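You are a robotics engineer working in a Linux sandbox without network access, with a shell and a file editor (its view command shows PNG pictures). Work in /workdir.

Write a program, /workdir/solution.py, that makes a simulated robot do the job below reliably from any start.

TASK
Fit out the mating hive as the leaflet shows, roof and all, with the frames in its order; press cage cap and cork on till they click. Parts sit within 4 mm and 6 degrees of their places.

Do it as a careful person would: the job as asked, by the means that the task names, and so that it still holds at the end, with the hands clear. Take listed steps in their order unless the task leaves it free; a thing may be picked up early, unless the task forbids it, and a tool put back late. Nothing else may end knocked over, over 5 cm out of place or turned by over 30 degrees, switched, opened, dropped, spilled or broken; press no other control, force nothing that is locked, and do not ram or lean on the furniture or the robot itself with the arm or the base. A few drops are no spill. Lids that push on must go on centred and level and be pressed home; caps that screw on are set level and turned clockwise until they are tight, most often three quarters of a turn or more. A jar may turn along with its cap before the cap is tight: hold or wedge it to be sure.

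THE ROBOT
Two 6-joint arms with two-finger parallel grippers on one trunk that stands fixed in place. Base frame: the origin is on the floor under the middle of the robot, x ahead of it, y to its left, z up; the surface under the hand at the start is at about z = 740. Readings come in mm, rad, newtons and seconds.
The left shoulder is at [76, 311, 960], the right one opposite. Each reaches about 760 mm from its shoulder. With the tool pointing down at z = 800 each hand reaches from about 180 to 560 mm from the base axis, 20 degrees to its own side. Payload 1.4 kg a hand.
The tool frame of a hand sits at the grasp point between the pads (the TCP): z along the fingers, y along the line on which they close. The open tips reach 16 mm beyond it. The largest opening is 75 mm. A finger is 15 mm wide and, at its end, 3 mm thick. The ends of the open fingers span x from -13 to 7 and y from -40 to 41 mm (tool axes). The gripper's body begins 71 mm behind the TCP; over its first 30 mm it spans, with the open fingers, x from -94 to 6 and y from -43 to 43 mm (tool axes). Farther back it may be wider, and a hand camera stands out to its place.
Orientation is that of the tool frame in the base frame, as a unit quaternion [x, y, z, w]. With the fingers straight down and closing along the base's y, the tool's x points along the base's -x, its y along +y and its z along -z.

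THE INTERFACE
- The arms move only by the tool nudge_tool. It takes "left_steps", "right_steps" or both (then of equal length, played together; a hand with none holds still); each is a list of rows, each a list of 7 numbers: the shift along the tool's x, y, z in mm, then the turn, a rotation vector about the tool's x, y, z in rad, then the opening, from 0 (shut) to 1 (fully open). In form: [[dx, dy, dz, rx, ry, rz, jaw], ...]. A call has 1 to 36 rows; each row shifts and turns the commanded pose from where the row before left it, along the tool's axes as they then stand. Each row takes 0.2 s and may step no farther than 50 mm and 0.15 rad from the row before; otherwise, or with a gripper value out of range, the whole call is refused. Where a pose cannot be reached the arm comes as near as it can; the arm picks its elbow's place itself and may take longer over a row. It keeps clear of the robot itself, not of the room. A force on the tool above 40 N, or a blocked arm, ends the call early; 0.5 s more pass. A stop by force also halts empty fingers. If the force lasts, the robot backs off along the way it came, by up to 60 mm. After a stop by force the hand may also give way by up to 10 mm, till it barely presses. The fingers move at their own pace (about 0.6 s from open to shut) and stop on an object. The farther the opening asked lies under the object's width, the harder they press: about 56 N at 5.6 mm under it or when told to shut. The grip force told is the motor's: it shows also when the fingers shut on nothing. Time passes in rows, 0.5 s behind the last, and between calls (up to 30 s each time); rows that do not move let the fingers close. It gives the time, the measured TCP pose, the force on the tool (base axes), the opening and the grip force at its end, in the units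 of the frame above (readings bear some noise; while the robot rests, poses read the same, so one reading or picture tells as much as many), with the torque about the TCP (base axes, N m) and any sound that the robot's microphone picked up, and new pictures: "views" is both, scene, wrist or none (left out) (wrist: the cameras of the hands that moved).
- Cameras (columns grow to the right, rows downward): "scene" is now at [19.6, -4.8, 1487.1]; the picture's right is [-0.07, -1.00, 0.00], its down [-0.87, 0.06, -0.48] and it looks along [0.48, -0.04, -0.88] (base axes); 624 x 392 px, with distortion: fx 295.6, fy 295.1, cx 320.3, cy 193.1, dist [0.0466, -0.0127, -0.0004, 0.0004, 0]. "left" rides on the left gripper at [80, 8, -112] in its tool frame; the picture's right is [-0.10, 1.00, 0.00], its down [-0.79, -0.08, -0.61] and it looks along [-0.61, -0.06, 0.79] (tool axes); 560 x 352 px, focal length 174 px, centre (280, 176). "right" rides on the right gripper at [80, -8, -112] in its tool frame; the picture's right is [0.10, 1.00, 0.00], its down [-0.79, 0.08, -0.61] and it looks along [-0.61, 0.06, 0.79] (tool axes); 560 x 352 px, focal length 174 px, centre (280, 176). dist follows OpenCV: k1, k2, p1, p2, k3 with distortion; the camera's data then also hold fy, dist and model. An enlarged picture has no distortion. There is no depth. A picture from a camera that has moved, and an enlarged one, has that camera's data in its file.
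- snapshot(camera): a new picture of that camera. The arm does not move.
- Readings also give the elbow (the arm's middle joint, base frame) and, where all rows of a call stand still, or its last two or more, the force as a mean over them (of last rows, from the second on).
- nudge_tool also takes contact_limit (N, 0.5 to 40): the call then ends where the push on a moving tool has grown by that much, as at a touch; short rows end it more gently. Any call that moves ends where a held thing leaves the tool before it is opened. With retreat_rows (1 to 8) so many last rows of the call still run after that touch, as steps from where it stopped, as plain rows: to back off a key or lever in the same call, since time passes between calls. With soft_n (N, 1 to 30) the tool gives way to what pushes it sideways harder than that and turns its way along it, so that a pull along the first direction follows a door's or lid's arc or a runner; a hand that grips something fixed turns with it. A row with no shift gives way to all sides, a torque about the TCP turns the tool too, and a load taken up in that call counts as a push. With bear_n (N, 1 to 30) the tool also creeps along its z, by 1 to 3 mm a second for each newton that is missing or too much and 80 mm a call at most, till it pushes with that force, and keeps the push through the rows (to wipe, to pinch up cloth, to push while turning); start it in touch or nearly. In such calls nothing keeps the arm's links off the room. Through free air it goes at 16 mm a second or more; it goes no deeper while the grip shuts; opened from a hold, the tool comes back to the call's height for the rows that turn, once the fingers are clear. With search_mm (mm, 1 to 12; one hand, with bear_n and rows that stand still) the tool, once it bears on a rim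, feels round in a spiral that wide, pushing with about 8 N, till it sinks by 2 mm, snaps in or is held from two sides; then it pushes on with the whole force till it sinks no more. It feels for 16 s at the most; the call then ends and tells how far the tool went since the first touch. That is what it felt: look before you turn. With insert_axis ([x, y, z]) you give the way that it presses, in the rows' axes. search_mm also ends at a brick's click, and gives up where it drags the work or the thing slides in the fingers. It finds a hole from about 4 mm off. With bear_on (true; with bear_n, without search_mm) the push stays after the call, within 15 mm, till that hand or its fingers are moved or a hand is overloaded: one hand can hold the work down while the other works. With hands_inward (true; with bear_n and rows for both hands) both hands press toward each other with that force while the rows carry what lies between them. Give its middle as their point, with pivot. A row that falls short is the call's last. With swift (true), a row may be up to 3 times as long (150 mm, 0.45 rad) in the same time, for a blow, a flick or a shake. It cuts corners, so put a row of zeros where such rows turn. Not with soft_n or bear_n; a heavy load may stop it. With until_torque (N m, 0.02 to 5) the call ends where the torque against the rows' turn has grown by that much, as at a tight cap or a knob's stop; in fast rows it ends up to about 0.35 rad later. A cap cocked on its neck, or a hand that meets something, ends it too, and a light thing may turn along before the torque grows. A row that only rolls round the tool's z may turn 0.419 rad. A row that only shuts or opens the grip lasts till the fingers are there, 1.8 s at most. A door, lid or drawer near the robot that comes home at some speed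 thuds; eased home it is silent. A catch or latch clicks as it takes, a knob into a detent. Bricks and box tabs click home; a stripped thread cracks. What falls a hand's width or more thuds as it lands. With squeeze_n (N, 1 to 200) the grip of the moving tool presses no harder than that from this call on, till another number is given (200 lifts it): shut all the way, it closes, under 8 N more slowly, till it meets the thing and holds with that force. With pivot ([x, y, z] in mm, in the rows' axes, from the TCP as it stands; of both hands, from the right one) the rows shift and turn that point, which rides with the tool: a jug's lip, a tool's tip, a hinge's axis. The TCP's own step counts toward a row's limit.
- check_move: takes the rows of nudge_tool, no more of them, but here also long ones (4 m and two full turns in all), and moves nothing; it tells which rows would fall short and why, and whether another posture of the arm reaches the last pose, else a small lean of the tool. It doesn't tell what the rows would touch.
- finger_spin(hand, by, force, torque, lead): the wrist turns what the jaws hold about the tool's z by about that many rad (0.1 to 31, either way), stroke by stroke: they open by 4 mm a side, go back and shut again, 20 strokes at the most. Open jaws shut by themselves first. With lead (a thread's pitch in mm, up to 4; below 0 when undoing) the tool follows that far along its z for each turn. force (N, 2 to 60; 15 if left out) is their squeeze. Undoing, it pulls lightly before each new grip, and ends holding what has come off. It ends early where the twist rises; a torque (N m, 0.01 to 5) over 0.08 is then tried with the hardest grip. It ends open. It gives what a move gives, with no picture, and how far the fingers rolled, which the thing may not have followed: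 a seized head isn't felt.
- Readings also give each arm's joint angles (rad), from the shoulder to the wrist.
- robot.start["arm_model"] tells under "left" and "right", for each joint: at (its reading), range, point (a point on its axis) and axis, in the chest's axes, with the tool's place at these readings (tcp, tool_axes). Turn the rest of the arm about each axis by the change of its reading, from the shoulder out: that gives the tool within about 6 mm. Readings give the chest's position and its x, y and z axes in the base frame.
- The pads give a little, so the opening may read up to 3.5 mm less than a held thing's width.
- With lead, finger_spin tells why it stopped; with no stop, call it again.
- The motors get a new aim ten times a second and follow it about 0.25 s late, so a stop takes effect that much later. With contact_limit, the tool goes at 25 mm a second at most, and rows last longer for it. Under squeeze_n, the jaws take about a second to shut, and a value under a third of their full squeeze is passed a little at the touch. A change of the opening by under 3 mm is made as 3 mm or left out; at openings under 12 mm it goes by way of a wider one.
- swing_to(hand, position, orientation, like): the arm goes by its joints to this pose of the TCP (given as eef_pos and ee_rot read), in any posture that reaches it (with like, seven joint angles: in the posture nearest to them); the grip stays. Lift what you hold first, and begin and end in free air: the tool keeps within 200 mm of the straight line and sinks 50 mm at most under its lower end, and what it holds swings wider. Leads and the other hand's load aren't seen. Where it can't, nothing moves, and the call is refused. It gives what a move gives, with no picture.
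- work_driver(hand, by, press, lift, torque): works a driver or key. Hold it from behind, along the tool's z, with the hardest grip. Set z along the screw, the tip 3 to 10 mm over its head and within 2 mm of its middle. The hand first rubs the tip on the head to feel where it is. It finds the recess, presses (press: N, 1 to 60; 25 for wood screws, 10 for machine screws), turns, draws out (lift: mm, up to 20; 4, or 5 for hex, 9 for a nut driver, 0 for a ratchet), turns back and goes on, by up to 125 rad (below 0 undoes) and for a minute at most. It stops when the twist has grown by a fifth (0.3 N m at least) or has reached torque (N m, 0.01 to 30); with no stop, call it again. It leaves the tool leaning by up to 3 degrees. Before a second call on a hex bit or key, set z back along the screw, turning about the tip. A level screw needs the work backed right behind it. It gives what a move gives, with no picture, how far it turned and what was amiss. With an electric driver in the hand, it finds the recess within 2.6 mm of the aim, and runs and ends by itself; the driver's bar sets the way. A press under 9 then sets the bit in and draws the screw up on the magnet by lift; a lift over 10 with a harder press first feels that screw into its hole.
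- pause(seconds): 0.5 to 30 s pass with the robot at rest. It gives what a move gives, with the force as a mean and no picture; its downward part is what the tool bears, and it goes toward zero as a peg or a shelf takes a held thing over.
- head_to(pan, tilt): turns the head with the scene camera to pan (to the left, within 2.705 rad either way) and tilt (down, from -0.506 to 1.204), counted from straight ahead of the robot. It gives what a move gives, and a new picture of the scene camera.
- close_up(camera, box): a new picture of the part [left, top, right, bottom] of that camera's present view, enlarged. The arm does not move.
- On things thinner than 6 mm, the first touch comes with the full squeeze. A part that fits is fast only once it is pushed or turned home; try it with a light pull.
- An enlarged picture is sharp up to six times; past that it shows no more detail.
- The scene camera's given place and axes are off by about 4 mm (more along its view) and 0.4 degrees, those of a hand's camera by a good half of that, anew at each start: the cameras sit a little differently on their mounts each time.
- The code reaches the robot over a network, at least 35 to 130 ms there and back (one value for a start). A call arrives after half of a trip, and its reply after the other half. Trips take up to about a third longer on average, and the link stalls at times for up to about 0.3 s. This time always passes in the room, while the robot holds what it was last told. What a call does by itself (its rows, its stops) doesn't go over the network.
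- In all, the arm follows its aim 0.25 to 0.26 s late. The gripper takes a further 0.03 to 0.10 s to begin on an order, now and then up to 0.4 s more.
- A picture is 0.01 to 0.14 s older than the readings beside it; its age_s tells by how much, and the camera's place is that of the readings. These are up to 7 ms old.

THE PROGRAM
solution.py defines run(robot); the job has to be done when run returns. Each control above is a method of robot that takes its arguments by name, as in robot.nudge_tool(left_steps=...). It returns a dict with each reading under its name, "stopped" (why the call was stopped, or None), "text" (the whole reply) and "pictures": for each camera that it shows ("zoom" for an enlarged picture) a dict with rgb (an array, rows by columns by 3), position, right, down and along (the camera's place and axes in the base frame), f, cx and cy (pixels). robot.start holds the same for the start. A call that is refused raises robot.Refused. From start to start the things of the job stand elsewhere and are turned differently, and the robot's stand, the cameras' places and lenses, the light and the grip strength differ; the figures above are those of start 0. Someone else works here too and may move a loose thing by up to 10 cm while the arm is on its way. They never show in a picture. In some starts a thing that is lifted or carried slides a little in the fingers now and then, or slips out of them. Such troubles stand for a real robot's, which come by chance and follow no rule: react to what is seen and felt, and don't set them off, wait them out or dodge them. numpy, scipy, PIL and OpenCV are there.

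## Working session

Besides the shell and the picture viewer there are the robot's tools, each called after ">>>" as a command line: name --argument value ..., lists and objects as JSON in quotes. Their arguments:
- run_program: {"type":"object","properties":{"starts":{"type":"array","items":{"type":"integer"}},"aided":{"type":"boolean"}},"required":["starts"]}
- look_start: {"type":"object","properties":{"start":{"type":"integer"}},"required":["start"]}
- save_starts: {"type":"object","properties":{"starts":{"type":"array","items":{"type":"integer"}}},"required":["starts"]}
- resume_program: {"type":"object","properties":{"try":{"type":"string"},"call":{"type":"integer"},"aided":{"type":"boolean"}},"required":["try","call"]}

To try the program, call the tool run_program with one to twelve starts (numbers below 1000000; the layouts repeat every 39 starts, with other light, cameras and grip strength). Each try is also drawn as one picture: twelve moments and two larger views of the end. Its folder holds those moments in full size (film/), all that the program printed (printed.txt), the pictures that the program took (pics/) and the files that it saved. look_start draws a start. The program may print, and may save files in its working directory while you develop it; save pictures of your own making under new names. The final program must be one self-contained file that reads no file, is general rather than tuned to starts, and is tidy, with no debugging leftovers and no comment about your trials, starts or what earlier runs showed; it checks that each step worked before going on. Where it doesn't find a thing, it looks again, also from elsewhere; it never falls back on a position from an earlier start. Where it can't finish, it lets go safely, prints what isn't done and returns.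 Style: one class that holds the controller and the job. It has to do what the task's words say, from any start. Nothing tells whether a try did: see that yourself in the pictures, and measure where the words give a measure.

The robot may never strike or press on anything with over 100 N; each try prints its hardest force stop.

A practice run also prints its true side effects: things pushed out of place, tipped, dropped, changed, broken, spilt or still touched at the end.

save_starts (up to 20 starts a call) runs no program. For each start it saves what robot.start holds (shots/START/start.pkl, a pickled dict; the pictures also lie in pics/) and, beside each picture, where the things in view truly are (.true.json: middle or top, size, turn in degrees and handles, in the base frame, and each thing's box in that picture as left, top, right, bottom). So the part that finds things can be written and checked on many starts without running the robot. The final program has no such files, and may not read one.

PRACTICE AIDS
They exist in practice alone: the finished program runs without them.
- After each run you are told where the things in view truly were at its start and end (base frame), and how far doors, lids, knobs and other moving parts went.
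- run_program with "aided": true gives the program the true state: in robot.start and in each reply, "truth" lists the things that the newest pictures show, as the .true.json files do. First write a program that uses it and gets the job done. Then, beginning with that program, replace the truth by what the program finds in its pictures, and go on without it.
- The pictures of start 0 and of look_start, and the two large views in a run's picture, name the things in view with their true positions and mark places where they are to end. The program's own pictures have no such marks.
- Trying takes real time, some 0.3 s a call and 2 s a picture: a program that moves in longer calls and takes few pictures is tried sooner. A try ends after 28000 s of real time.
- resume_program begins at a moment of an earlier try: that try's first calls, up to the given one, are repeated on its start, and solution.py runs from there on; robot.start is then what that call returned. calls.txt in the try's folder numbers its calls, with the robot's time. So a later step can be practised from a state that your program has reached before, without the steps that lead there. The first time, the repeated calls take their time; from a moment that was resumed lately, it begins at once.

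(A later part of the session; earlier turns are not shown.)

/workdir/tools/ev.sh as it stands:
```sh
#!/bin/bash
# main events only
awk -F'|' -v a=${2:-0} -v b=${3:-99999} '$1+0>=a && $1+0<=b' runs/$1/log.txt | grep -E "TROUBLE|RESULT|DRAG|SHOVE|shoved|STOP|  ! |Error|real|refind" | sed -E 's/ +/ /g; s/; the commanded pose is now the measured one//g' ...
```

```bash
cd /workdir; cat /tmp/m.txt | cut -c1-260; for r in 20 29; do echo == $r; W=110 tools/ev.sh 027_start$r | head -30; done
```

```text
0 105s sim269 looks28 stop(cork,r2) draw(landi,l80,-0) shove(guard,l60,33) drag(box) stop(feede,l3) draw(landi,l100,0) stop(landi,l4) lan:l13 drag(box) FAIL(no hand can bring the guard to its place)
1 144s sim267 looks31 stop(float,l4) drag(box) draw(landi,r100,0) drag(box) stop(cap,r9) HIT(box -12) stop(landi,r10) stop(landi,r5) lan:r8 drag(box) FAIL(no hand can bring the guard to its place)
2 124s sim904 looks97 stop(cork,r4) draw(guard,l20,0) stop(float,l4) drag(box) shove(guard,l40,15) drag(box) stop(landi,l2) lan:l12 shove(guard,l60,-34) shove(guard,l40,-18) stop(guard,l5) gua:l8 gua:r2 fou:l12 bro:l13 sec:l10 hon:l12 fee:l14 flo:l8 cro:r2 sto
3 52s sim808 looks86 stop(float,l5) stop(cap,r4) drag(box) stop(landi,l8) lan:r5 draw(guard,l20,-0) stop(feede,l1) gua:l5 gua:r3 fou:l6 bro:l6 sec:l6 hon:l7 fee:l3 flo:l3 cro:r3 cag:l7 stop(cork,r3) cor:l5 cap:r5 roo:r3
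4 142s sim307 looks32 stop(feede,r2) stop(cap,r3) stop(cork,l2) stop(cage,l7) stop(cage,r2) shove(guard,l40,13) shove(guard,l20,2) shove(guard,l20,3) drag(box) drag(box) FAIL(no hand can bring the landing board to its place)
5 228s sim504 looks55 stop(feede,r1) shove(guard,l60,-38) draw(guard,l80,0) shove(guard,l40,-15) stop(float,l3) drag(box) drag(box) stop(landi,l10) stop(landi,l5) lan:l11 draw(guard,l80,-0) shove(guard,l60,-32) draw(guard,l20,0) shove(guard,l40,-18) draw(guard
6 167s sim1237 looks132 stop(float,l3) draw(landi,l40,-0) drag(box) stop(feede,l2) stop(feede,r2) drag(box) stop(guard,r13) stop(guard,r11) stop(guard,r11) drag(box) draw(landi,l80,-0) draw(landi,l20,-0) draw(landi,l40,-0) draw(landi,l40,-0) draw(landi,l40,-0)
7 79s sim948 looks103 stop(float,l2) draw(landi,l40,-0) stop(cage,l9) shove(guard,l40,12) draw(guard,l80,0) draw(guard,l120,0) drag(box) drag(box) stop(landi,l5) lan:l14 shove(guard,l60,34) stop(guard,l14) gua:l9 gua:r2 fou:l7 bro:l7 sec:l7 hon:l7 fee:l7 flo:l
8 85s sim899 looks92 draw(landi,l100,-0) drag(box) stop(feede,l3) draw(landi,l120,0) draw(landi,l40,0) stop(landi,l9) lan:l14 gua:l11 gua:r3 fou:l12 bro:r10 stop(secon,l2) sec:r5 hon:r13 stop(feede,l4) fee:r6 stop(float,r9) flo:r6 cro:r4 cag:l10 cor:r8 cap:r6 
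9 28s sim715 looks75 stop(float,l8) stop(cork,r16) HIT(box -3) drag(box) drag(box) lan:l6 gua:l7 gua:l4 fou:l4 bro:l3 sec:l2 hon:l3 fee:l3 flo:l3 cro:r3 cag:l4 cor:r6 cap:r6 roo:r3
10 66s sim155 looks18 stop(cap,r3) HIT(box -2) stop(landi,r4) drag(box) drag(box) lan:r3 FAIL(no hand can bring the guard to its place)
11 30s sim529 looks55 stop(float,l20) drag(box) stop(landi,r3) lan:r2 gua:l6 gua:r2 fou:l3 bro:l3 sec:l3 hon:l4 fee:l5 flo:l4 cro:r4 FAIL(no hand can bring the cage to its place)
12 34s sim180 looks22 stop(float,r4) stop(cap,r3) drag(box) stop(cage,r12) drag(box) FAIL(the left arm finds no way)
13 72s sim255 looks27 stop(cork,l4) HIT(box -4) shove(guard,l40,22) shove(guard,l20,7) stop(cork,l2) shove(guard,l80,30) drag(box) stop(landi,l13) lan:r4 shove(guard,l20,8) FAIL(no hand can bring the guard to its place)
14 23s sim183 looks19 stop(cork,r1) drag(box) stop(landi,l7) stop(landi,r4) FAIL(the right arm finds no way)
15 90s sim927 looks102 stop(feede,l1) stop(float,l3) shove(guard,l20,6) draw(guard,l60,0) stop(feede,l1) stop(feede,l1) shove(guard,l20,5) drag(box) lan:r10 shove(guard,l20,3) shove(guard,l20,3) shove(guard,l20,5) draw(guard,l80,0) shove(guard,l40,19) shove(gu
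16 78s sim176 looks20 stop(feede,l3) stop(float,r6) stop(float,r5) drag(box) draw(cage,r60,-0) drag(box) FAIL(no hand can bring the landing board to its place)
17 44s sim846 looks87 draw(landi,l20,-0) drag(box) drag(box) draw(landi,l60,0) draw(landi,l60,0) stop(cork,r4) stop(landi,l12) HIT(brood frame -1) lan:l11 gua:l8 gua:r1 fou:l7 bro:l7 sec:l7 hon:l7 stop(feede,r17) fee:r7 flo:r7 cro:r2 cag:l8 cor:r3 cap:r7 draw(
18 83s sim915 looks94 stop(float,r3) stop(cork,l1) draw(landi,l20,-0) drag(box) draw(landi,l100,0) draw(landi,l60,0) draw(landi,l100,0) draw(landi,l80,0) draw(landi,l100,0) stop(cap,r4) stop(landi,r14) lan:r7 gua:l8 gua:r2 fou:l7 bro:l7 sec:l7 hon:l7 fee:l6 fl
19 134s sim311 looks36 stop(float,l4) draw(guard,l80,-0) stop(cork,r2) stop(float,l2) stop(landi,l7) drag(box) drag(box) stop(feede,l1) stop(landi,l7) FAIL(the left arm finds no way)
20 28s sim758 looks82 stop(float,r3) stop(cork,l6) HIT(box -3) shove(guard,l60,24) drag(box) stop(landi,l2) lan:l5 stop(guard,l12) gua:l5 gua:l4 fou:l4 bro:l3 sec:l3 hon:l4 fee:l4 flo:r8 cro:r4 cag:l4 cor:l3 cap:l5 roo:r3
21 37s sim275 looks28 stop(float,l2) stop(cork,r2) shove(guard,l60,-17) drag(box) stop(landi,l16) stop(landi,l4) lan:l13 drag(box) FAIL(no hand can bring the guard to its place)
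22 41s sim784 looks84 stop(float,l3) draw(guard,l100,0) drag(box) stop(landi,l4) stop(landi,l4) lan:l13 stop(guard,l19) gua:l9 gua:l12 fou:l4 bro:l4 sec:l4 hon:l4 fee:l4 flo:l4 cro:r2 cag:l4 cor:r12 cap:r7 draw(roof,r40,-0) roo:r4
23 42s sim733 looks78 stop(float,r4) stop(cap,l3) shove(guard,l100,65) drag(box) lan:l7 stop(guard,l8) gua:l4 gua:l6 fou:l3 bro:l3 sec:l5 hon:l5 fee:l5 flo:r6 cro:r10 cag:l5 cor:l5 cap:l5 roo:r6
24 16s sim791 looks80 stop(cap,l4) HIT(box -3) drag(box) stop(landi,l9) stop(landi,r2) lan:r4 gua:l7 gua:r2 fou:l5 bro:l4 sec:l4 hon:l4 fee:l5 flo:r8 cro:r2 stop(cage,l14) cag:r3 cor:r8 cap:l5 roo:r5
25 23s sim725 looks72 stop(feede,l1) drag(box) stop(float,l2) lan:l15 gua:l19 gua:r1 fou:l13 bro:l12 sec:l12 hon:l12 fee:l7 flo:l8 cro:r3 cag:l7 cor:r7 cap:l9 roo:r3
26 26s sim708 looks74 stop(float,r2) shove(guard,l60,-32) drag(box) stop(landi,r8) lan:r6 gua:l6 gua:r2 fou:l5 bro:l4 sec:l3 hon:l5 fee:l4 flo:r4 cro:r2 cag:l12 cor:l7 cap:r5 roo:r3
27 65s sim887 looks98 stop(cap,r3) draw(guard,l120,-0) shove(guard,l60,-33) draw(guard,l100,0) drag(box) draw(landi,l40,0) draw(landi,l20,-0) stop(float,l3) stop(landi,l10) stop(landi,l2) lan:l13 shove(guard,l60,-41) gua:l13 gua:r2 fou:l7 bro:l7 sec:l7 hon:l7 
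28 124s sim364 looks38 stop(float,l2) stop(cap,r3) stop(cork,r2) draw(landi,l20,-0) drag(box) draw(guard,l60,0) draw(guard,l20,0) draw(landi,l100,-0) stop(landi,l7) lan:l12 draw(guard,l60,0) shove(guard,l60,-38) drag(box) FAIL(no hand can bring the guard to it
29 17s sim754 looks80 stop(float,r4) drag(box) stop(landi,l7) stop(landi,l4) lan:r7 gua:l8 gua:r1 fou:l7 bro:l10 sec:l7 hon:l8 fee:l11 flo:r3 cro:r2 stop(cage,l3) cag:l6 cor:r3 cap:r8 roo:r3
30 93s sim921 looks102 stop(cork,l2) draw(guard,l40,0) stop(landi,l4) shove(guard,l60,21) shove(guard,l60,37) drag(box) stop(cap,r3) stop(float,r2) stop(landi,l4) lan:l7 shove(guard,l100,26) draw(guard,l20,0) draw(guard,l80,0) stop(guard,l7) gua:l4 gua:l6 fou:
31 27s sim902 looks96 stop(float,r11) stop(cap,r3) stop(cork,r4) drag(box) stop(landi,l2) lan:l10 gua:l9 gua:r4 stop(found,l2) fou:l7 stop(brood,l2) bro:r6 stop(secon,l2) sec:r5 stop(honey,l2) hon:r4 fee:l9 flo:r3 cro:r4 cag:l4 cor:r3 cap:r5 roo:r2
32 25s sim846 looks91 stop(landi,l2) stop(cork,l1) drag(box) drag(box) stop(landi,l5) stop(landi,r2) lan:r2 stop(guard,l5) gua:l5 gua:r1 fou:l13 bro:l12 sec:l12 stop(honey,l4) hon:l4 fee:l10 flo:r5 cro:r1 cag:l9 cor:l3 cap:r5 roo:r3
33 31s sim840 looks85 stop(float,l7) drag(box) drag(box) stop(landi,l5) lan:r9 draw(guard,l60,-0) stop(guard,l10) gua:l4 gua:r1 fou:l4 bro:l3 sec:l6 hon:l4 fee:l3 flo:l4 cro:r5 cag:l4 stop(cork,r8) cor:l5 cap:l13 roo:r3
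34 38s sim841 looks90 stop(float,r2) stop(cork,l2) shove(guard,l80,53) stop(cage,l12) drag(box) stop(landi,l14) stop(landi,r2) lan:r2 stop(guard,l7) gua:l6 gua:r2 fou:l5 bro:l3 sec:l4 hon:l5 fee:l6 flo:r4 cro:r1 cag:l4 cor:l3 cap:r10 roo:r5
35 24s sim698 looks76 stop(float,r3) drag(box) stop(landi,l2) lan:l12 stop(guard,l11) gua:l8 gua:l13 fou:l4 bro:l4 sec:l3 hon:l3 fee:l3 flo:r4 cro:r1 cag:l7 cor:r3 cap:r8 roo:r10
36 113s sim663 looks71 stop(float,r2) stop(cage,l8) drag(box) draw(landi,l40,0) shove(landi,l100,8) draw(landi,r60,-0) stop(landi,r4) lan:r5 stop(cork,r2) drag(box) gua:l16 stop(guard,r11) gua:r11 stop(guard,r11) gua:r11 stop(guard,r11) gua:r11 stop(guard,r11)
37 123s sim874 looks96 stop(cork,l2) stop(landi,l2) draw(guard,l20,-0) stop(float,r2) stop(cap,l3) stop(cage,l4) shove(guard,l60,-18) drag(box) lan:l4 stop(guard,l3) gua:l8 gua:l3 stop(found,l2) fou:r7 bro:l9 sec:l4 hon:l4 fee:l5 flo:r4 cro:r1 cag:l4 cor:l5 ca
38 134s sim525 looks53 stop(cork,r2) draw(landi,l80,0) draw(guard,l60,0) draw(landi,l40,0) drag(box) draw(landi,l80,0) draw(landi,l80,0) draw(landi,l60,0) draw(landi,l60,0) draw(landi,l60,0) draw(landi,l60,0) draw(landi,l80,0) draw(landi,l80,0) draw(landi,l60,
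== 20
19|41 STOP float [330 580 740]
45|92 STOP cork [550 600 740]
47|106 ! nudge_tool None ['the left forearm leant on something, up to 20 N']
49|108 ! nudge_tool None ['the left forearm leant on something, up to 25 N']
50|109 ! nudge_tool stopped in row 2 (left hand): the arm was blocked (forearm on something outside) ['the lef
51|110 ! swing_to None ['the left forearm leant on something, up to 6 N']
51|110 TROUBLE the left arm was stopped in row 2 (left hand): the arm was blocked (forearm on something outsid
63|121 STOP cork [530 200 740]
93|174 SHOVE guard left [9 -32 0] [34]
104|202 shoved [5 -34 0] [34]
104|202 DRAG box [-80 60 0 0 0 84]
120|235 STOP landing board [510 280 740]
160|304 refind box 0.14 [0 0 0 0 0 0] err[-2.9 -3.9 0.5]
294|427 RESULT landing board True [-1.5 0.3 0] [0 0 -0.2]
294|427 STOP guard [477 565 744]
305|450 TROUBLE the guard isn't between the fingers
317|459 STOP guard [477 565 744]
327|475 TROUBLE the guard isn't between the fingers
339|484 STOP guard [537 605 744]
365|524 STOP guard [537 605 744]
394|565 TROUBLE the guard isn't between the fingers
420|602 TROUBLE the guard isn't between the fingers
443|636 TROUBLE the guard isn't between the fingers
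466|670 TROUBLE the guard isn't between the fingers
487|702 TROUBLE the guard isn't between the fingers
510|736 TROUBLE the guard isn't between the fingers
515|748 real 1035 cpu 73
== 29
19|40 STOP float [470 -520 740]
42|84 STOP cork [370 -280 740]
65|115 DRAG box [0 -40 0 0 0 -48]
70|124 refind box 0.47 [2 1 0 0 0 0] err[-1.8 1.1 0.5]
79|142 DRAG box [-60 -40 0 0 0 -12]
91|162 STOP landing board [510 480 740]
160|267 RESULT landing board True [-0.3 -0.3 0] [0 0 0]
209|324 RESULT guard False [3.6 1.8 31.1] [12.6 1.6 -9.4]
222|348 TROUBLE the guard isn't between the fingers
237|365 refind guard 0.10 [0 0 0 0 0 0] rel[14.5 22.9 3.2] tilt 39/13 TRUE[-4.5 -80.9 41.5] y1
237|365 TROUBLE the guard isn't where it was
249|377 TROUBLE the guard is in the box's way
256|377 TROUBLE the guard is in the box's way
263|377 TROUBLE the guard is in the box's way
270|377 TROUBLE the guard is in the box's way
277|377 TROUBLE the guard is in the box's way
284|377 TROUBLE the guard is in the box's way
284|377 real 634 cpu 72
```

```bash
cd /workdir && for r in 2 7; do echo == $r; W=110 tools/ev.sh 027_start$r | grep -v "finds no way" | head -44; done
```

```text
== 2
29|90 STOP cork [430 -580 740]
35|119 refind cork 0.01 [0 0 0 0 0 0] err[10.2 87.2 3.7] tilt 0/13
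35|119 TROUBLE the cork is gone
50|137 STOP float [430 -580 740]
75|191 SHOVE roof right bearing [-50 -62 0] [0]
85|223 shoved [-19 -21 0] [5]
85|223 DRAG box [-80 20 0 0 0 -12]
99|258 SHOVE guard left [14 16 0] [17]
111|286 shoved [13 19 0] [19]
111|286 STOP cap [510 -540 740]
140|335 DRAG box [40 -60 0 0 0 -36]
146|344 refind box 0.37 [0 0 0 0 0 0] err[6.2 0.8 0.5]
155|361 DRAG box [0 20 0 0 0 12]
171|381 STOP landing board [530 160 740]
250|481 RESULT landing board True [0.8 -0.7 0] [0 0 0.1]
250|481 STOP cork [550 -180 740]
276|546 SHOVE guard left [42 11 0] [-25]
280|562 refind guard 0.41 [-4 9 0 0 0 -1] err[-2.5 10.7 1.3] tilt 60/60
289|578 refind guard 0.32 [0 0 0 0 0 0] err[1.6 11 1.3] tilt 60/60
289|578 shoved [32 15 0] [-27]
289|578 SHOVE guard left [32 -18 0] [-25]
300|607 refind guard 0.40 [0 0 0 0 0 0] err[4.1 -0.5 1.3] tilt 60/60
300|607 shoved [30 -17 0] [-32]
303|614 refind guard 0.33 [0 0 0 0 0 0] err[4.2 2.3 1.3] tilt 60/60
341|654 RESULT guard True [1.3 -1 0] [0 0 0.3]
397|716 RESULT foundation frame True [-1.2 -1.3 0] [0 0 -0.1]
525|832 RESULT brood frame True [-0.5 -0.6 0] [0 0 0]
590|898 RESULT second brood frame True [-0.9 0.8 0] [0 0 -0.4]
666|977 RESULT honey frame True [0.1 -1 0] [0 0 -0.3]
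727|1041 RESULT feeder True [-0.8 -0.7 0] [0 0 0.1]
771|1094 RESULT float True [1.5 1.7 0] [0 0 -0.7]
773|1100 RESULT foundation frame True [-0.6 -1.2 0] [0 0 -0.1]
774|1100 RESULT brood frame True [-0.6 -0.6 0] [0 0 -0.1]
775|1100 RESULT second brood frame True [-1 0.8 0] [0 0 -0.5]
776|1100 RESULT honey frame True [-0.3 -0.8 0] [0 0 -0.2]
777|1100 RESULT feeder True [-1.5 -0.6 0] [0 0 -0.3]
783|1108 refind crown board 0.38 [0 0 0 0 0 0] err[5.8 0.2 0]
813|1140 RESULT crown board True [-0.3 0.2 0] [0 0 0.1]
813|1140 STOP cage [450 460 740]
821|1157 refind cage 0.36 [0 0 0 0 0 0] err[6.7 2.7 0.5]
845|1191 refind cage 0.47 [2 -2 0 0 0 -1] err[6.2 3 -0.5]
881|1234 RESULT cage True [-0.7 1.2 0] [0 0 0.1]
916|1280 ! nudge_tool None ['heard: snap']
921|1285 RESULT cork True [0 0 0] [0 0 0]
== 7
19|39 STOP float [430 360 740]
44|90 STOP cage [550 400 740]
69|129 STOP cork [390 -300 740]
93|167 SHOVE landing board left bearing [-39 8 0] [0]
103|200 refind landing board 0.48 [0 0 0 0 0 0] err[-2.2 -11.5 0]
103|200 shoved [-3 -1 0] [0]
103|200 SHOVE guard left [7 -6 0] [1]
112|231 shoved [7 -9 0] [-3]
112|231 STOP landing board [690 420 740]
136|270 SHOVE guard left bearing [-36 -17 0] [0]
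145|295 shoved [-40 -21 0] [0]
145|295 DRAG box [-100 20 0 0 0 -120]
171|363 STOP landing board [650 460 740]
254|477 RESULT landing board False [-0.7 3.3 0] [0 0 0.2]
257|480 refind landing board 0.11 [0 0 0 0 0 0] rel[-1.4 0.1 -0.1] tilt 2/0 TRUE[-0.7 -80.2 6.5] y0
401|595 TROUBLE the landing board doesn't go in
552|727 TROUBLE the landing board doesn't go in
564|738 refind landing board 0.21 [0 0 0 0 0 0] rel[0.6 -1.8 3] tilt 4/1 TRUE[-0.7 -118.3 3.5] y0
759|906 TROUBLE the landing board doesn't go in
915|1047 RESULT landing board True [-0.8 0.6 0] [0 0 -0.1]
915|1047 SHOVE guard left [-3 -20 0] [18]
926|1078 shoved [-1 -14 0] [14]
926|1078 SHOVE guard left [10 -70 0] [51]
936|1100 shoved [12 -61 0] [59]
978|1148 RESULT guard True [0.6 -0.8 0] [0 0 0]
1059|1228 RESULT foundation frame True [-0.2 0.4 0] [0 0 -0.2]
1107|1280 RESULT brood frame True [-0.3 0.7 0] [0 0 -0.3]
1162|1337 RESULT second brood frame True [-0.6 0 0] [0 0 -0.2]
1231|1405 RESULT honey frame True [-0.4 0.4 0] [0 0 0.1]
1305|1484 RESULT feeder True [-0.6 0.6 0] [0 0 0.1]
1390|1570 RESULT float True [-0.8 0.1 0] [0 0 0.8]
1392|1577 RESULT foundation frame True [0.4 0.5 0] [0 0 -0.3]
1393|1577 RESULT brood frame True [-0.2 0.5 0] [0 0 -0.3]
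1394|1577 RESULT second brood frame True [-0.8 0 0] [0 0 -0.4]
1395|1577 RESULT honey frame True [-0.3 0.3 0] [0 0 0.1]
1396|1577 RESULT feeder True [-0.8 0.3 0] [0 0 -0.4]
1396|1577 STOP crown board [370 -480 740]
1446|1648 RESULT crown board True [-0.1 0.1 0] [0 0 0.2]
1488|1698 RESULT cage True [-0.5 1 0] [0 0 0.5]
1522|1743 ! nudge_tool None ['heard: snap']
1527|1747 RESULT cork True [0 0 0] [0 0 0]
1563|1785 ! nudge_tool None ['heard: snap']
1568|1789 RESULT cap True [0 0 0] [0 0 0]
1570|1794 RESULT crown board True [0.2 -1 0] [0 0 0.5]
```

```bash
cd /workdir; wc -l src/*.py; ls runs | tail -5; cat tools/ev.sh; cat tools/lg.sh; nproc
```

```text
    95 src/10_geometry.py
    88 src/20_arm.py
   184 src/30_shapes.py
    51 src/35_steps.py
   251 src/40_fit.py
   315 src/50_find.py
   317 src/60_plan.py
   256 src/62_slide.py
   133 src/68_control.py
   156 src/70_robot.py
   138 src/72_look.py
   117 src/73_survey.py
   136 src/75_handle.py
    38 src/77_slide.py
   171 src/78_job.py
    65 src/79_run.py
  2511 total
026_start29
027_start2
027_start20
027_start29
027_start7
#!/bin/bash
# main events only
awk -F'|' -v a=${2:-0} -v b=${3:-99999} '$1+0>=a && $1+0<=b' runs/$1/log.txt | grep -E "TROUBLE|RESULT|DRAG|SHOVE|shoved|STOP|  ! |Error|real|refind" | sed -E 's/ +/ /g; s/; the commanded pose is now the measured one//g' | cut -c1-${W:-130}
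#!/bin/bash
# lg.sh run from to : condensed log between call numbers
awk -F'|' -v a=${2:-0} -v b=${3:-99999} '$1+0>=a && $1+0<=b' runs/$1/log.txt | grep -v "  seek" | sed -E 's/ ; box [0-9.]+ err.*//; s/ +/ /g; s/the commanded pose is now the measured one//g' | cut -c1-${W:-150}
2
```

```bash
cd /workdir; cat src/10_geometry.py src/20_arm.py src/30_shapes.py src/35_steps.py
```

```text
"""Fits out a mating hive with two arms.

Every part is known by its shape. The cameras find the shapes, a planner picks grasps and paths
that keep clear of them, and each step is checked in pictures before the next one begins.
Lengths are in mm, angles in rad, poses are 4x4 matrices (often stacked).
"""
from functools import cache, partial
from itertools import product
from types import SimpleNamespace as Record

import cv2
import numpy as np
from scipy.linalg import expm
from scipy.sparse import csr_matrix
from scipy.sparse.csgraph import dijkstra
from scipy.spatial import ConvexHull
from scipy.spatial.transform import Rotation

X, Y, Z = np.eye(3)
DEG = np.pi / 180
TABLE = 740.0


# ---------------------------------------------------------------- poses

def pose(place=(0, 0, 0), turn=(0, 0, 0)):
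    """Pose from a position and a rotation vector."""
    place, turn = np.broadcast_arrays(np.asarray(place, float), np.asarray(turn, float))
    out = np.zeros(place.shape[:-1] + (4, 4))
    out[..., :3, :3] = Rotation.from_rotvec(turn.reshape(-1, 3).copy()).as_matrix().reshape(place.shape + (3,))
    out[..., :3, 3] = place
    out[..., 3, 3] = 1
    return out


def spin(axis, angle):
    return pose(turn=np.multiply.outer(angle, axis))


def frame_of(place, y_axis, z_axis):
    """Pose from its position and two of its axes."""
    z_axis = unit(z_axis)
    x_axis = unit(np.cross(y_axis, z_axis))
    out = pose(place)
    out[:3, :3] = np.c_[x_axis, np.cross(z_axis, x_axis), z_axis]
    return out


def unit(vector):
    return vector / (np.linalg.norm(vector, axis=-1, keepdims=True) + 1e-12)


def inverse(at):
    return np.linalg.inv(at)


def carry(at, points):
    """Points given in a frame, as seen from outside it."""
    return np.asarray(points) @ np.swapaxes(at[..., :3, :3], -1, -2) + (
        at[..., None, :3, 3] if np.ndim(points) > 1 else at[..., :3, 3])


def turn_of(at):
    return Rotation.from_matrix(at[..., :3, :3]).as_rotvec()


def heading(at):
    return np.arctan2(at[..., 1, 0], at[..., 0, 0])


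def wrap(angle):
    return (angle + np.pi) % (2 * np.pi) - np.pi


def between(start, end, share):
    """Poses part of the way from one pose to another."""
    share = np.asarray(share)[..., None]
    out = start @ pose(turn=share * turn_of(inverse(start) @ end))
    out[..., :3, 3] = start[:3, 3] + share * (end[:3, 3] - start[:3, 3])
    return out


def freedoms(at, spreads):
    """Twists (base axes, as columns) for shifts along and turns about a frame's axes, each of its spread."""
    axes = at[:3, :3]
    twists = np.block([[axes, np.cross(at[:3, 3], axes.T).T], [np.zeros((3, 3)), axes]]) * spreads
    return twists[:, np.asarray(spreads) > 0]


def motion(twist):
    rate = np.zeros((4, 4))
    rate[:3, :3], rate[:3, 3] = np.cross(twist[3:], np.eye(3)).T, twist[:3]
    return expm(rate)


# ---------------------------------------------------------------- the arms

SIDE = {"left": 1, "right": -1}
OTHER = {"left": "right", "right": "left"}
UPPER_ARM, FOREARM, WRIST_LINK, ELBOW_CRANK = 264.0, 252.25, 74.0, 0.24
WRIST_TO_TCP = np.array([44, 0, 166.3])
JOINT_LOW = np.array([-2.5, -1.536, 0.035, -1.536, -1.536, -2.059])
JOINT_HIGH = np.array([2.5, 2.059, 3.054, 1.536, 1.536, 2.059])
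FULL_OPENING = 75.0


def shoulder(hand):
    return np.array([60, 300 * SIDE[hand], 960.0])


def arm_points(hand, q):
    """Shoulder, elbow and the two wrist joints for joint angles (yaw, shoulder, elbow, pitch, lean, roll)."""
    upper = np.pi / 2 - q[..., 1]
    slopes = np.stack([0 * upper, upper, upper + ELBOW_CRANK - q[..., 2], upper - q[..., 2] - q[..., 3]], -1)
    lengths = np.array([20, UPPER_ARM, FOREARM, WRIST_LINK])
    out, up = np.cumsum(lengths * np.cos(slopes), -1), np.cumsum(lengths * np.sin(slopes), -1)
    return shoulder(hand) + np.stack([out * np.cos(q[..., :1]), out * np.sin(q[..., :1]), up], -1)


def forward(hand, q):
    """Tool pose for joint angles."""
    at = (spin(Z, q[..., 0]) @ spin(Y, q[..., 1] + q[..., 2] + q[..., 3] - np.pi) @ spin(X, q[..., 4])
          @ spin(Y, np.pi) @ spin(Z, q[..., 5]))
    at[..., :3, 3] = arm_points(hand, q)[..., 3, :] + at[..., :3, :3] @ WRIST_TO_TCP
    return at


def solve(hand, at):
    """Joint angles for a tool pose, and the room (rad) they leave to the nearest limit; below 0 if out of reach."""
    axes = at[..., :3, :3]
    wrist = at[..., :3, 3] - axes @ WRIST_TO_TCP - shoulder(hand)
    yaw = np.arctan2(wrist[..., 1], wrist[..., 0])
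    cos, sin = np.cos(yaw)[..., None], np.sin(yaw)[..., None]
    ahead, aside = cos * axes[..., 0, :] + sin * axes[..., 1, :], cos * axes[..., 1, :] - sin * axes[..., 0, :]
    slope = np.arctan2(axes[..., 2, 2], ahead[..., 2])
    out = np.hypot(wrist[..., 0], wrist[..., 1]) - 20 - WRIST_LINK * np.cos(slope)
    up = wrist[..., 2] - WRIST_LINK * np.sin(slope)
    stretch = (out ** 2 + up ** 2 - UPPER_ARM ** 2 - FOREARM ** 2) / (2 * UPPER_ARM * FOREARM)
    bend = np.arccos(stretch.clip(-1, 1))
    upper = np.arctan2(up, out) + np.arctan2(FOREARM * np.sin(bend), UPPER_ARM + FOREARM * np.cos(bend))
    q = np.stack([yaw, np.pi / 2 - upper, bend + ELBOW_CRANK, wrap(upper - bend - ELBOW_CRANK - slope),
                  np.arcsin(aside[..., 2].clip(-1, 1)), np.arctan2(aside[..., 0], aside[..., 1])], -1)
    return q, np.minimum(np.minimum(q - JOINT_LOW, JOINT_HIGH - q).min(-1), 1.2 * (1 - stretch))


def joint_twists(hand, q):
    """The twist (base axes, as columns) that each joint gives the tool."""
    at, (base, elbow, pitch, wrist) = forward(hand, q), arm_points(hand, q)
    aside = np.array([-np.sin(q[0]), np.cos(q[0]), 0])
    axes = np.array([Z, aside, aside, aside, np.cross(aside, unit(pitch - wrist)), at[:3, 2]])
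    return np.c_[np.cross([shoulder(hand), base, elbow, pitch, wrist, wrist], axes), axes].T


FINGER = [(x, z, radius) for z, radius, xs in (
    (14.5, 1.5, (4.5, 0, -4.5)), (7, 2, (4, -4, -13)), (-1, 2.7, (3.5, -5, -14, -22)), (-10, 4.2, (2, -9, -20, -30)),
    (-21, 6.8, (0, -13, -26, -39)), (-33, 9.5, (-3, -20, -37, -54)), (-48, 12, (-5, -24, -44, -64, -84))) for x in xs]
HAND = np.array([(x, side * radius, z, radius) for x, z, radius in FINGER for side in (1, -1)]
                + [(x, y, -69, 14) for x in (-6, -31, -57, -82) for y in (-30, 0, 30)]
                + [(-44, 0, z, 32) for z in (-100, -135, -166)] + [(x, 0, -117, 9) for x in (0, 20, 40, 60)]
                + [(-82, 0, -92, 16), (81, 8, -116, 18)], float)
PARTING = np.outer(np.r_[[0.5, -0.5] * len(FINGER), np.zeros(len(HAND) - 2 * len(FINGER))], [0, 1, 0, 0])


def hand_balls(hand, opening):
    """Balls (x, y, z, radius; tool axes) that fill the fingers, the gripper's body and its camera."""
    return (HAND + np.multiply.outer(opening, PARTING)) * [1, SIDE[hand], 1, 1]


def arm_balls(hand, q):
    """Balls (base frame) that fill the links from the shoulder to the wrist."""
    points = arm_points(hand, q)
    along = [(0, 0.3, 42), (0, 0.55, 42), (0, 0.8, 42), (0, 1, 48), (1, 0.2, 45), (1, 0.4, 42), (1, 0.6, 40),
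             (1, 0.8, 38), (1, 1, 42), (2, 0.6, 38)]
    link, share, radius = (np.array(column) for column in zip(*along))
    middle = points[..., link, :] + share[:, None] * (points[..., link + 1, :] - points[..., link, :])
    return np.concatenate([middle, np.broadcast_to(radius[:, None], middle.shape[:-1] + (1,))], -1)


def carry_balls(at, balls):
    middle = carry(at, balls[..., :3])
    return np.concatenate([middle, np.broadcast_to(balls[..., 3:], middle.shape[:-1] + (1,))], -1)


# ---------------------------------------------------------------- shapes of the things
# A shape is a list of convex pieces. Its origin lies in the middle of its foot.

# Lightness and two hues of a face that looks up, counted from the table's; then how much each varies.
COLOURS = {
    "table": (0, 0, 0, 0.22, 0.035, 0.04), "yellow": (0.45, -0.18, 0.13, 0.33, 0.05, 0.09),
    "wood": (0.45, -0.09, -0.05, 0.22, 0.035, 0.045), "ply": (0.46, -0.14, -0.1, 0.22, 0.035, 0.04),
    "oak": (0.22, -0.03, 0.01, 0.25, 0.04, 0.05), "dark": (-0.45, 0.01, -0.1, 0.3, 0.07, 0.08),
    "comb": (-0.5, 0, 0.15, 0.4, 0.1, 0.12), "green": (0, -0.8, -0.25, 0.4, 0.2, 0.07),
    "white": (0.7, -0.28, -0.29, 0.33, 0.04, 0.05), "red": (-0.1, 0.63, -0.01, 0.22, 0.22, 0.11),
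    "cork": (0.43, -0.08, -0.04, 0.17, 0.035, 0.045), "steel": (0.33, -0.21, -0.22, 0.42, 0.09, 0.11),
    "zinc": (0.32, -0.32, -0.33, 0.25, 0.04, 0.05), "paper": (0.7, -0.26, -0.26, 0.3, 0.04, 0.05),
    "lemon": (0.5, -0.16, 0.35, 0.16, 0.05, 0.12), "orange": (0.17, 0.42, 0.29, 0.16, 0.13, 0.13),
    "brown": (-0.38, 0.03, -0.05, 0.22, 0.05, 0.06), "black": (-1.0, -0.05, -0.1, 0.55, 0.15, 0.15)}
SIDE_SHADE = np.array([-0.45, 0.07, 0.09])
PAINT = {name: number for number, name in enumerate(COLOURS)}


def piece(corners, colour):
    corners = np.array(corners, float)
    equations = ConvexHull(corners).equations
    planes = equations[np.unique(equations.round(4) + 0.0, axis=0, return_index=True)[1]]
    touches = np.abs(corners @ planes[:, :3].T + planes[:, 3]) < 0.01
    edges = [(corners[i], corners[j], *planes[touches[i] & touches[j], :3][:2])
             for i in range(len(corners)) for j in range(i) if (touches[i] & touches[j]).sum() > 1]
    low, high = corners.min(0), corners.max(0)
    return Record(corners=corners, planes=planes, edges=np.array(edges), paint=PAINT[colour],
                  middle=(low + high) / 2, half=(high - low) / 2, round=len(corners) > 16)


def block(xs, ys, zs, colour):
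    return [piece(list(product(*[(-v, v) if np.isscalar(v) else v for v in (xs, ys)], zs)), colour)]


def pair(xs, ys, zs, colour, axis):
    """A block and its mirror image across an axis."""
    first = block(xs, ys, zs, colour)
    return first + [piece(first[0].corners * (1 - 2 * axis), colour)]


def drum(rings, colour):
    angles = np.arange(20) * 18 * DEG
    return [piece([(r * np.cos(a), r * np.sin(a), z) for z, r in rings for a in angles], colour)]


def sheet(xs, ys, zs, hole_xs, hole_ys, colour):
    """A board with a square hole."""
    return (block((xs[0], hole_xs[0]), ys, zs, colour) + block((hole_xs[1], xs[1]), ys, zs, colour)
            + block(hole_xs, (ys[0], hole_ys[0]), zs, colour) + block(hole_xs, (hole_ys[1], ys[1]), zs, colour))


def comb_frame(label):
    return (block(9.5, 73, (84, 94), "wood") + block(9.5, 53, (0, 8), "wood") + block(7, 53, (8, 84), "comb")
            + pair(9.5, (53, 59), (0, 84), "wood", Y) + block(9, 34.5, (94, 94.1), label))


def shape(pieces):
    corners = np.concatenate([p.corners for p in pieces])
    low, high = corners.min(0), corners.max(0)
    return Record(pieces=pieces, edges=np.concatenate([p.edges for p in pieces]),
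                  hull=corners[ConvexHull(corners).vertices], middle=(low + high) / 2, half=(high - low) / 2,
                  middles=np.array([p.middle for p in pieces]), halves=np.array([p.half for p in pieces]),
                  round=np.array([p.round for p in pieces]))


TEETH = [(x - 5.5, x + 5.5) for x in -97.7 + 35.1 * np.arange(5)] + [(101, 104.6)]
CAGE_SLOT, CORK_HOLE, PLY = (-27.5, -38.4), (75.0, 38.6), 6.0

SHAPES = {name: shape(pieces) for name, pieces in {
    "box": (block(119, 80, (16, 28), "yellow") + block(46, 80, (0, 6), "oak")
            + pair((46, 119), 80, (0, 16), "yellow", X) + pair((104.6, 119), 80, (28, 135), "yellow", X)
            + pair(104.6, (74.5, 80), (121, 135), "yellow", Y) + block(104.6, (65.5, 80), (28, 121), "yellow")
            + block(104.6, (-80, -65.5), (39, 121), "yellow") + pair((30, 104.6), (-80, -65.5), (28, 39), "yellow", X)
            + pair((34, 48), (-89, -86.5), (19, 62.5), "oak", X) + pair((41.4, 48), (-86.5, -80), (19, 62.5), "oak", X)
            + [tooth for xs in TEETH for tooth in pair(xs, (65.8, 74.5), (121, 129), "steel", Y)]),
    "guard": (block(40, (-4, 0), (0, 56), "steel") + block(4, (-26, -4), (38, 56), "steel")
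              + [piece([(x + 4.2 * np.cos(a), y, 8 + 4.2 * np.sin(a)) for a in np.arange(0.5, 8) * np.pi / 4
                        for y in (-4.1, 0.1)], "black") for x in range(-24, 25, 12)]),
    "landing board": block(45, 39.5, (0, 9), "wood") + block(7, (-37, -23), (9, 26), "wood"),
    "foundation frame": comb_frame("lemon"),
    "brood frame": comb_frame("brown"),
    "honey frame": comb_frame("orange"),
    "feeder": (pair((19.5, 23), 58, (0, 94), "green", X) + pair(19.5, (54.5, 58), (0, 94), "green", Y)
               + pair(23, (58, 73), (84, 94), "green", Y) + block(19.5, 54.5, (0, 3), "green")),
    "float": block(17, 52, (0, 7.5), "oak") + drum([(7.5, 5.7), (84, 5.7)], "wood"),
    "crown board": (pair(119, (72.5, 80), (PLY, 30), "wood", Y) + pair((111.5, 119), 72.5, (PLY, 30), "wood", X)
                    + block(111.5, 5.5, (PLY, 28), "wood")
                    + sheet((-119, 119), (-80, 0), (0, PLY), CAGE_SLOT[0] + np.array([-6.5, 6.5]),
                            CAGE_SLOT[1] + np.array([-17.8, 17.8]), "ply")
                    + sheet((-119, 119), (0, 80), (0, PLY), CORK_HOLE[0] + np.array([-12.5, 12.5]),
                            CORK_HOLE[1] + np.array([-12.5, 12.5]), "ply")),
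    "cage": block(6, 17, (0, 56), "white") + block(9, 20, (56, 65), "white") + drum([(65, 5.7), (73, 5.7)], "white"),
    "cap": drum([(0, 9.5), (12, 9.5)], "red"),
    "cork": drum([(0, 12), (8, 12)], "cork") + drum([(8, 17.9), (22, 17.9), (24, 16.6)], "cork"),
    "roof": (block(129, 90, (0, 42), "yellow") + block(129.5, 90.5, (42, 45), "zinc")
             + block(59, 8.5, (45, 66), "wood")),
    "rack": (block(125, 74, (0, 6), "dark") + pair(125, (63, 74), (84, 94), "dark", Y)
             + pair((115, 125), (63, 74), (6, 84), "dark", X) + pair((115, 125), (-74, -63), (6, 84), "dark", X)),
    "parts block": block(50, 45, (0, 24), "dark"),
    "leaflet": block(210, 1, (0, 297), "paper"),
    "apron": block(60, (-200, -80), (0, 100), "table"),
    "hand": (block((-95, 15), 48, (-110, -50), "dark") + block((-40, 10), 30, (-50, 16), "dark")
             + block((0, 105), 28, (-140, -95), "dark") + block((-90, 0), 45, (-280, -110), "dark")),
    "heap": block(90, 90, (0, 95), "dark"),
    "robot": (block((-200, 196), 416, (872, 888), "dark") + pair((-20, 140), (220, 380), (888, 1000), "dark", Y)
              + block((-80, 70), 70, (888, 1600), "dark")),
}.items()}
FRAMES = ("foundation frame", "honey frame", "brood frame")
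SHAPES |= {kind + " top": shape([part for part in SHAPES[kind].pieces if part.middle[2] > 84]) for kind in FRAMES}

SYMMETRY = {"box": 1, "guard": 1, "landing board": 1, "crown board": 1, "leaflet": 1, "cap": 24, "cork": 24}


def likenesses(kind):
    """The turns about its own upright axis that leave a thing as it was."""
    count = SYMMETRY.get(kind, 2)
    return spin(Z, np.arange(count) * 2 * np.pi / count)


def nearest(kind, at, other):
    """Of the poses in which a thing looks the same, the one that is turned most like another pose."""
    alike = at @ likenesses(kind)
    return alike[np.linalg.norm(turn_of(alike @ inverse(other)), axis=1).argmin()]


def full_turn(kind, at):
    """The least turn about the upright that leaves a thing in a pose as it was."""
    return 2 * np.pi / (len(likenesses(kind)) if abs(at[2, 2]) > 0.99 else 1)


def resting(kind, up):
    """A thing on the table with one of its own directions pointing up."""
    at = pose(turn=unit(np.cross(up, Z) + 1e-6 * X) * np.arccos(np.clip(up[2], -1, 1)))
    at[:3, 3] = -carry(at, SHAPES[kind].middle) * [1, 1, 0]
    at[2, 3] = TABLE - carry(at, SHAPES[kind].hull)[:, 2].min()
    return at


def unlike(kind, ups, angle):
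    """A thing on the table in those of some attitudes that differ from each other by an angle or more."""
    kept = []
    for up in ups:
        if all((carry(likenesses(kind), up) @ other).max() < np.cos(angle) for other in kept):
            kept.append(up)
    return [resting(kind, up) for up in kept]


@cache
def rests_of(kind):
    """The ways in which a thing lies firmly on the table; it usually stands, and is set down, in the first."""
    form, lean = SHAPES[kind], {"guard": 60, "leaflet": -26.8}.get(kind, 0) * DEG
    masses = form.halves.prod(1)
    rocking = carry(spin(Z, np.arange(8) * 45 * DEG) @ spin(X, 13 * DEG), Z)

    def height(ups):
        return ((masses @ form.middles / masses.sum() - form.hull) @ ups.T).max(0)

    ups = sorted(-ConvexHull(form.hull).equations[:, :3], key=height)
    firm = [up for up in ups if height(rocking @ resting(kind, up)[:3, :3]).min() > height(up)]
    return unlike(kind, [carry(spin(X, -lean), Z), *firm], 15 * DEG)


def leanings(kind):
    """Attitudes all round, for a thing that lies propped on others."""
    return unlike(kind, unit(np.random.default_rng(0).normal(size=(600, 3))), 22 * DEG)


def lies_firmly(thing):
    ups = carry(likenesses(thing.kind), thing.at[2, :3])
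    return max((ups @ rest[2, :3]).max() for rest in rests_of(thing.kind)) > np.cos(1.5 * DEG)


def body(kind, at, name=None):
    return Record(kind=kind, name=name or kind, shape=SHAPES[kind], at=at, base=None)


def middle_of(thing):
    return carry(thing.at, thing.shape.middle)


def corners_of(thing):
    return carry(thing.at, thing.shape.hull)


# ---------------------------------------------------------------- the leaflet's steps

def step(name, base, place, way, gates, push=4, kind=None, lean=0, lag=5.5, play=4.5, guide=None):
    """A part and its seat on a base.

    way lists offsets from the seat, from where the part is let go outward. At a gate, given by its number
    on the way, a point of the part is about to enter something: the base, or first a guide. push (N) brings
    the part home. A part that stays behind its aim by more than lag has caught on something. It may seem to
    sit beside its seat by play, which is small for the parts that nothing holds in place.
    """
    return Record(name=name, kind=kind or name, base=base, seat=pose(place), gates=gates, push=push, lag=lag,
                  way=pose(np.add(place, way), lean * DEG * X), play=play, guide=guide)


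def upward(*heights):
    return np.outer(heights, Z)


def frame_step(name, x, **options):
    return step(name, "box", (x, 0, 37), upward(0, 18, 103, 116), {1: 84 * Z, 2: 0 * Z}, **options)


CLICKING_PUSH = 31
STEPS = [
    step("landing board", "box", (0, -80.5, 6.4), [(0, 0, 0), (0, -44, 0), (0, -56, 4), (0, -60, 24)], {1: 39.5 * Y}, 5,
         play=2.6),
    # The fingers that pick the guard up leave it leaning in the mouth of its guides; its handle takes it home.
    step("guard", "box", (0, -81, 26), [(0, 1.7, 27), (0, 1.7, 42), (0, -10, 49), (0, -28, 57)], {1: 0 * Z}, 10,
         lean=14, lag=9),
    frame_step("foundation frame", -80.2),
    frame_step("brood frame", -45.8),
    frame_step("second brood frame", -9.3, kind="brood frame"),
    frame_step("honey frame", 25.1),
    frame_step("feeder", 75, play=3),
    step("float", "feeder", (0, 0, 3.5), upward(9, 98, 112), {1: 0 * Z}, 0),
    step("crown board", "box", (0, 0, 135), upward(0, 6, 25), {1: 0 * Z}, 0, play=2.4),
    step("cage", "crown board", (*CAGE_SLOT, PLY - 56), upward(8, 63, 96), {1: 0 * Z}),
    step("cork", "crown board", (*CORK_HOLE, PLY - 8), upward(0, 15, 48), {1: 0 * Z}, CLICKING_PUSH, lag=6.3),
    step("cap", "cage", (0, 0, 65), upward(0, 15, 40), {1: 0 * Z}, CLICKING_PUSH, lag=6.3),
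    step("roof", "box", (0, 0, 127), upward(0, 15, 45, 60), {1: 0 * Z, 2: 0 * Z}, guide="crown board")]
SEATS = {part.name: part.seat for part in STEPS}
RECHECKS = {"float": STEPS[2:7], "cap": STEPS[8:9], "roof": STEPS[:2]}  # what is looked over again after a step


def off_seat(kind, at, seat):
    """How a part lies off its seat, in the seat's axes: the shift of its middle, and its turn."""
    turns, middle = turn_of(inverse(seat @ likenesses(kind)) @ at), SHAPES[kind].middle
    best = np.linalg.norm(turns, axis=1).argmin()
    return carry(inverse(seat) @ at, middle) - middle, turns[best] * [1, 1, len(turns) < 3]
```

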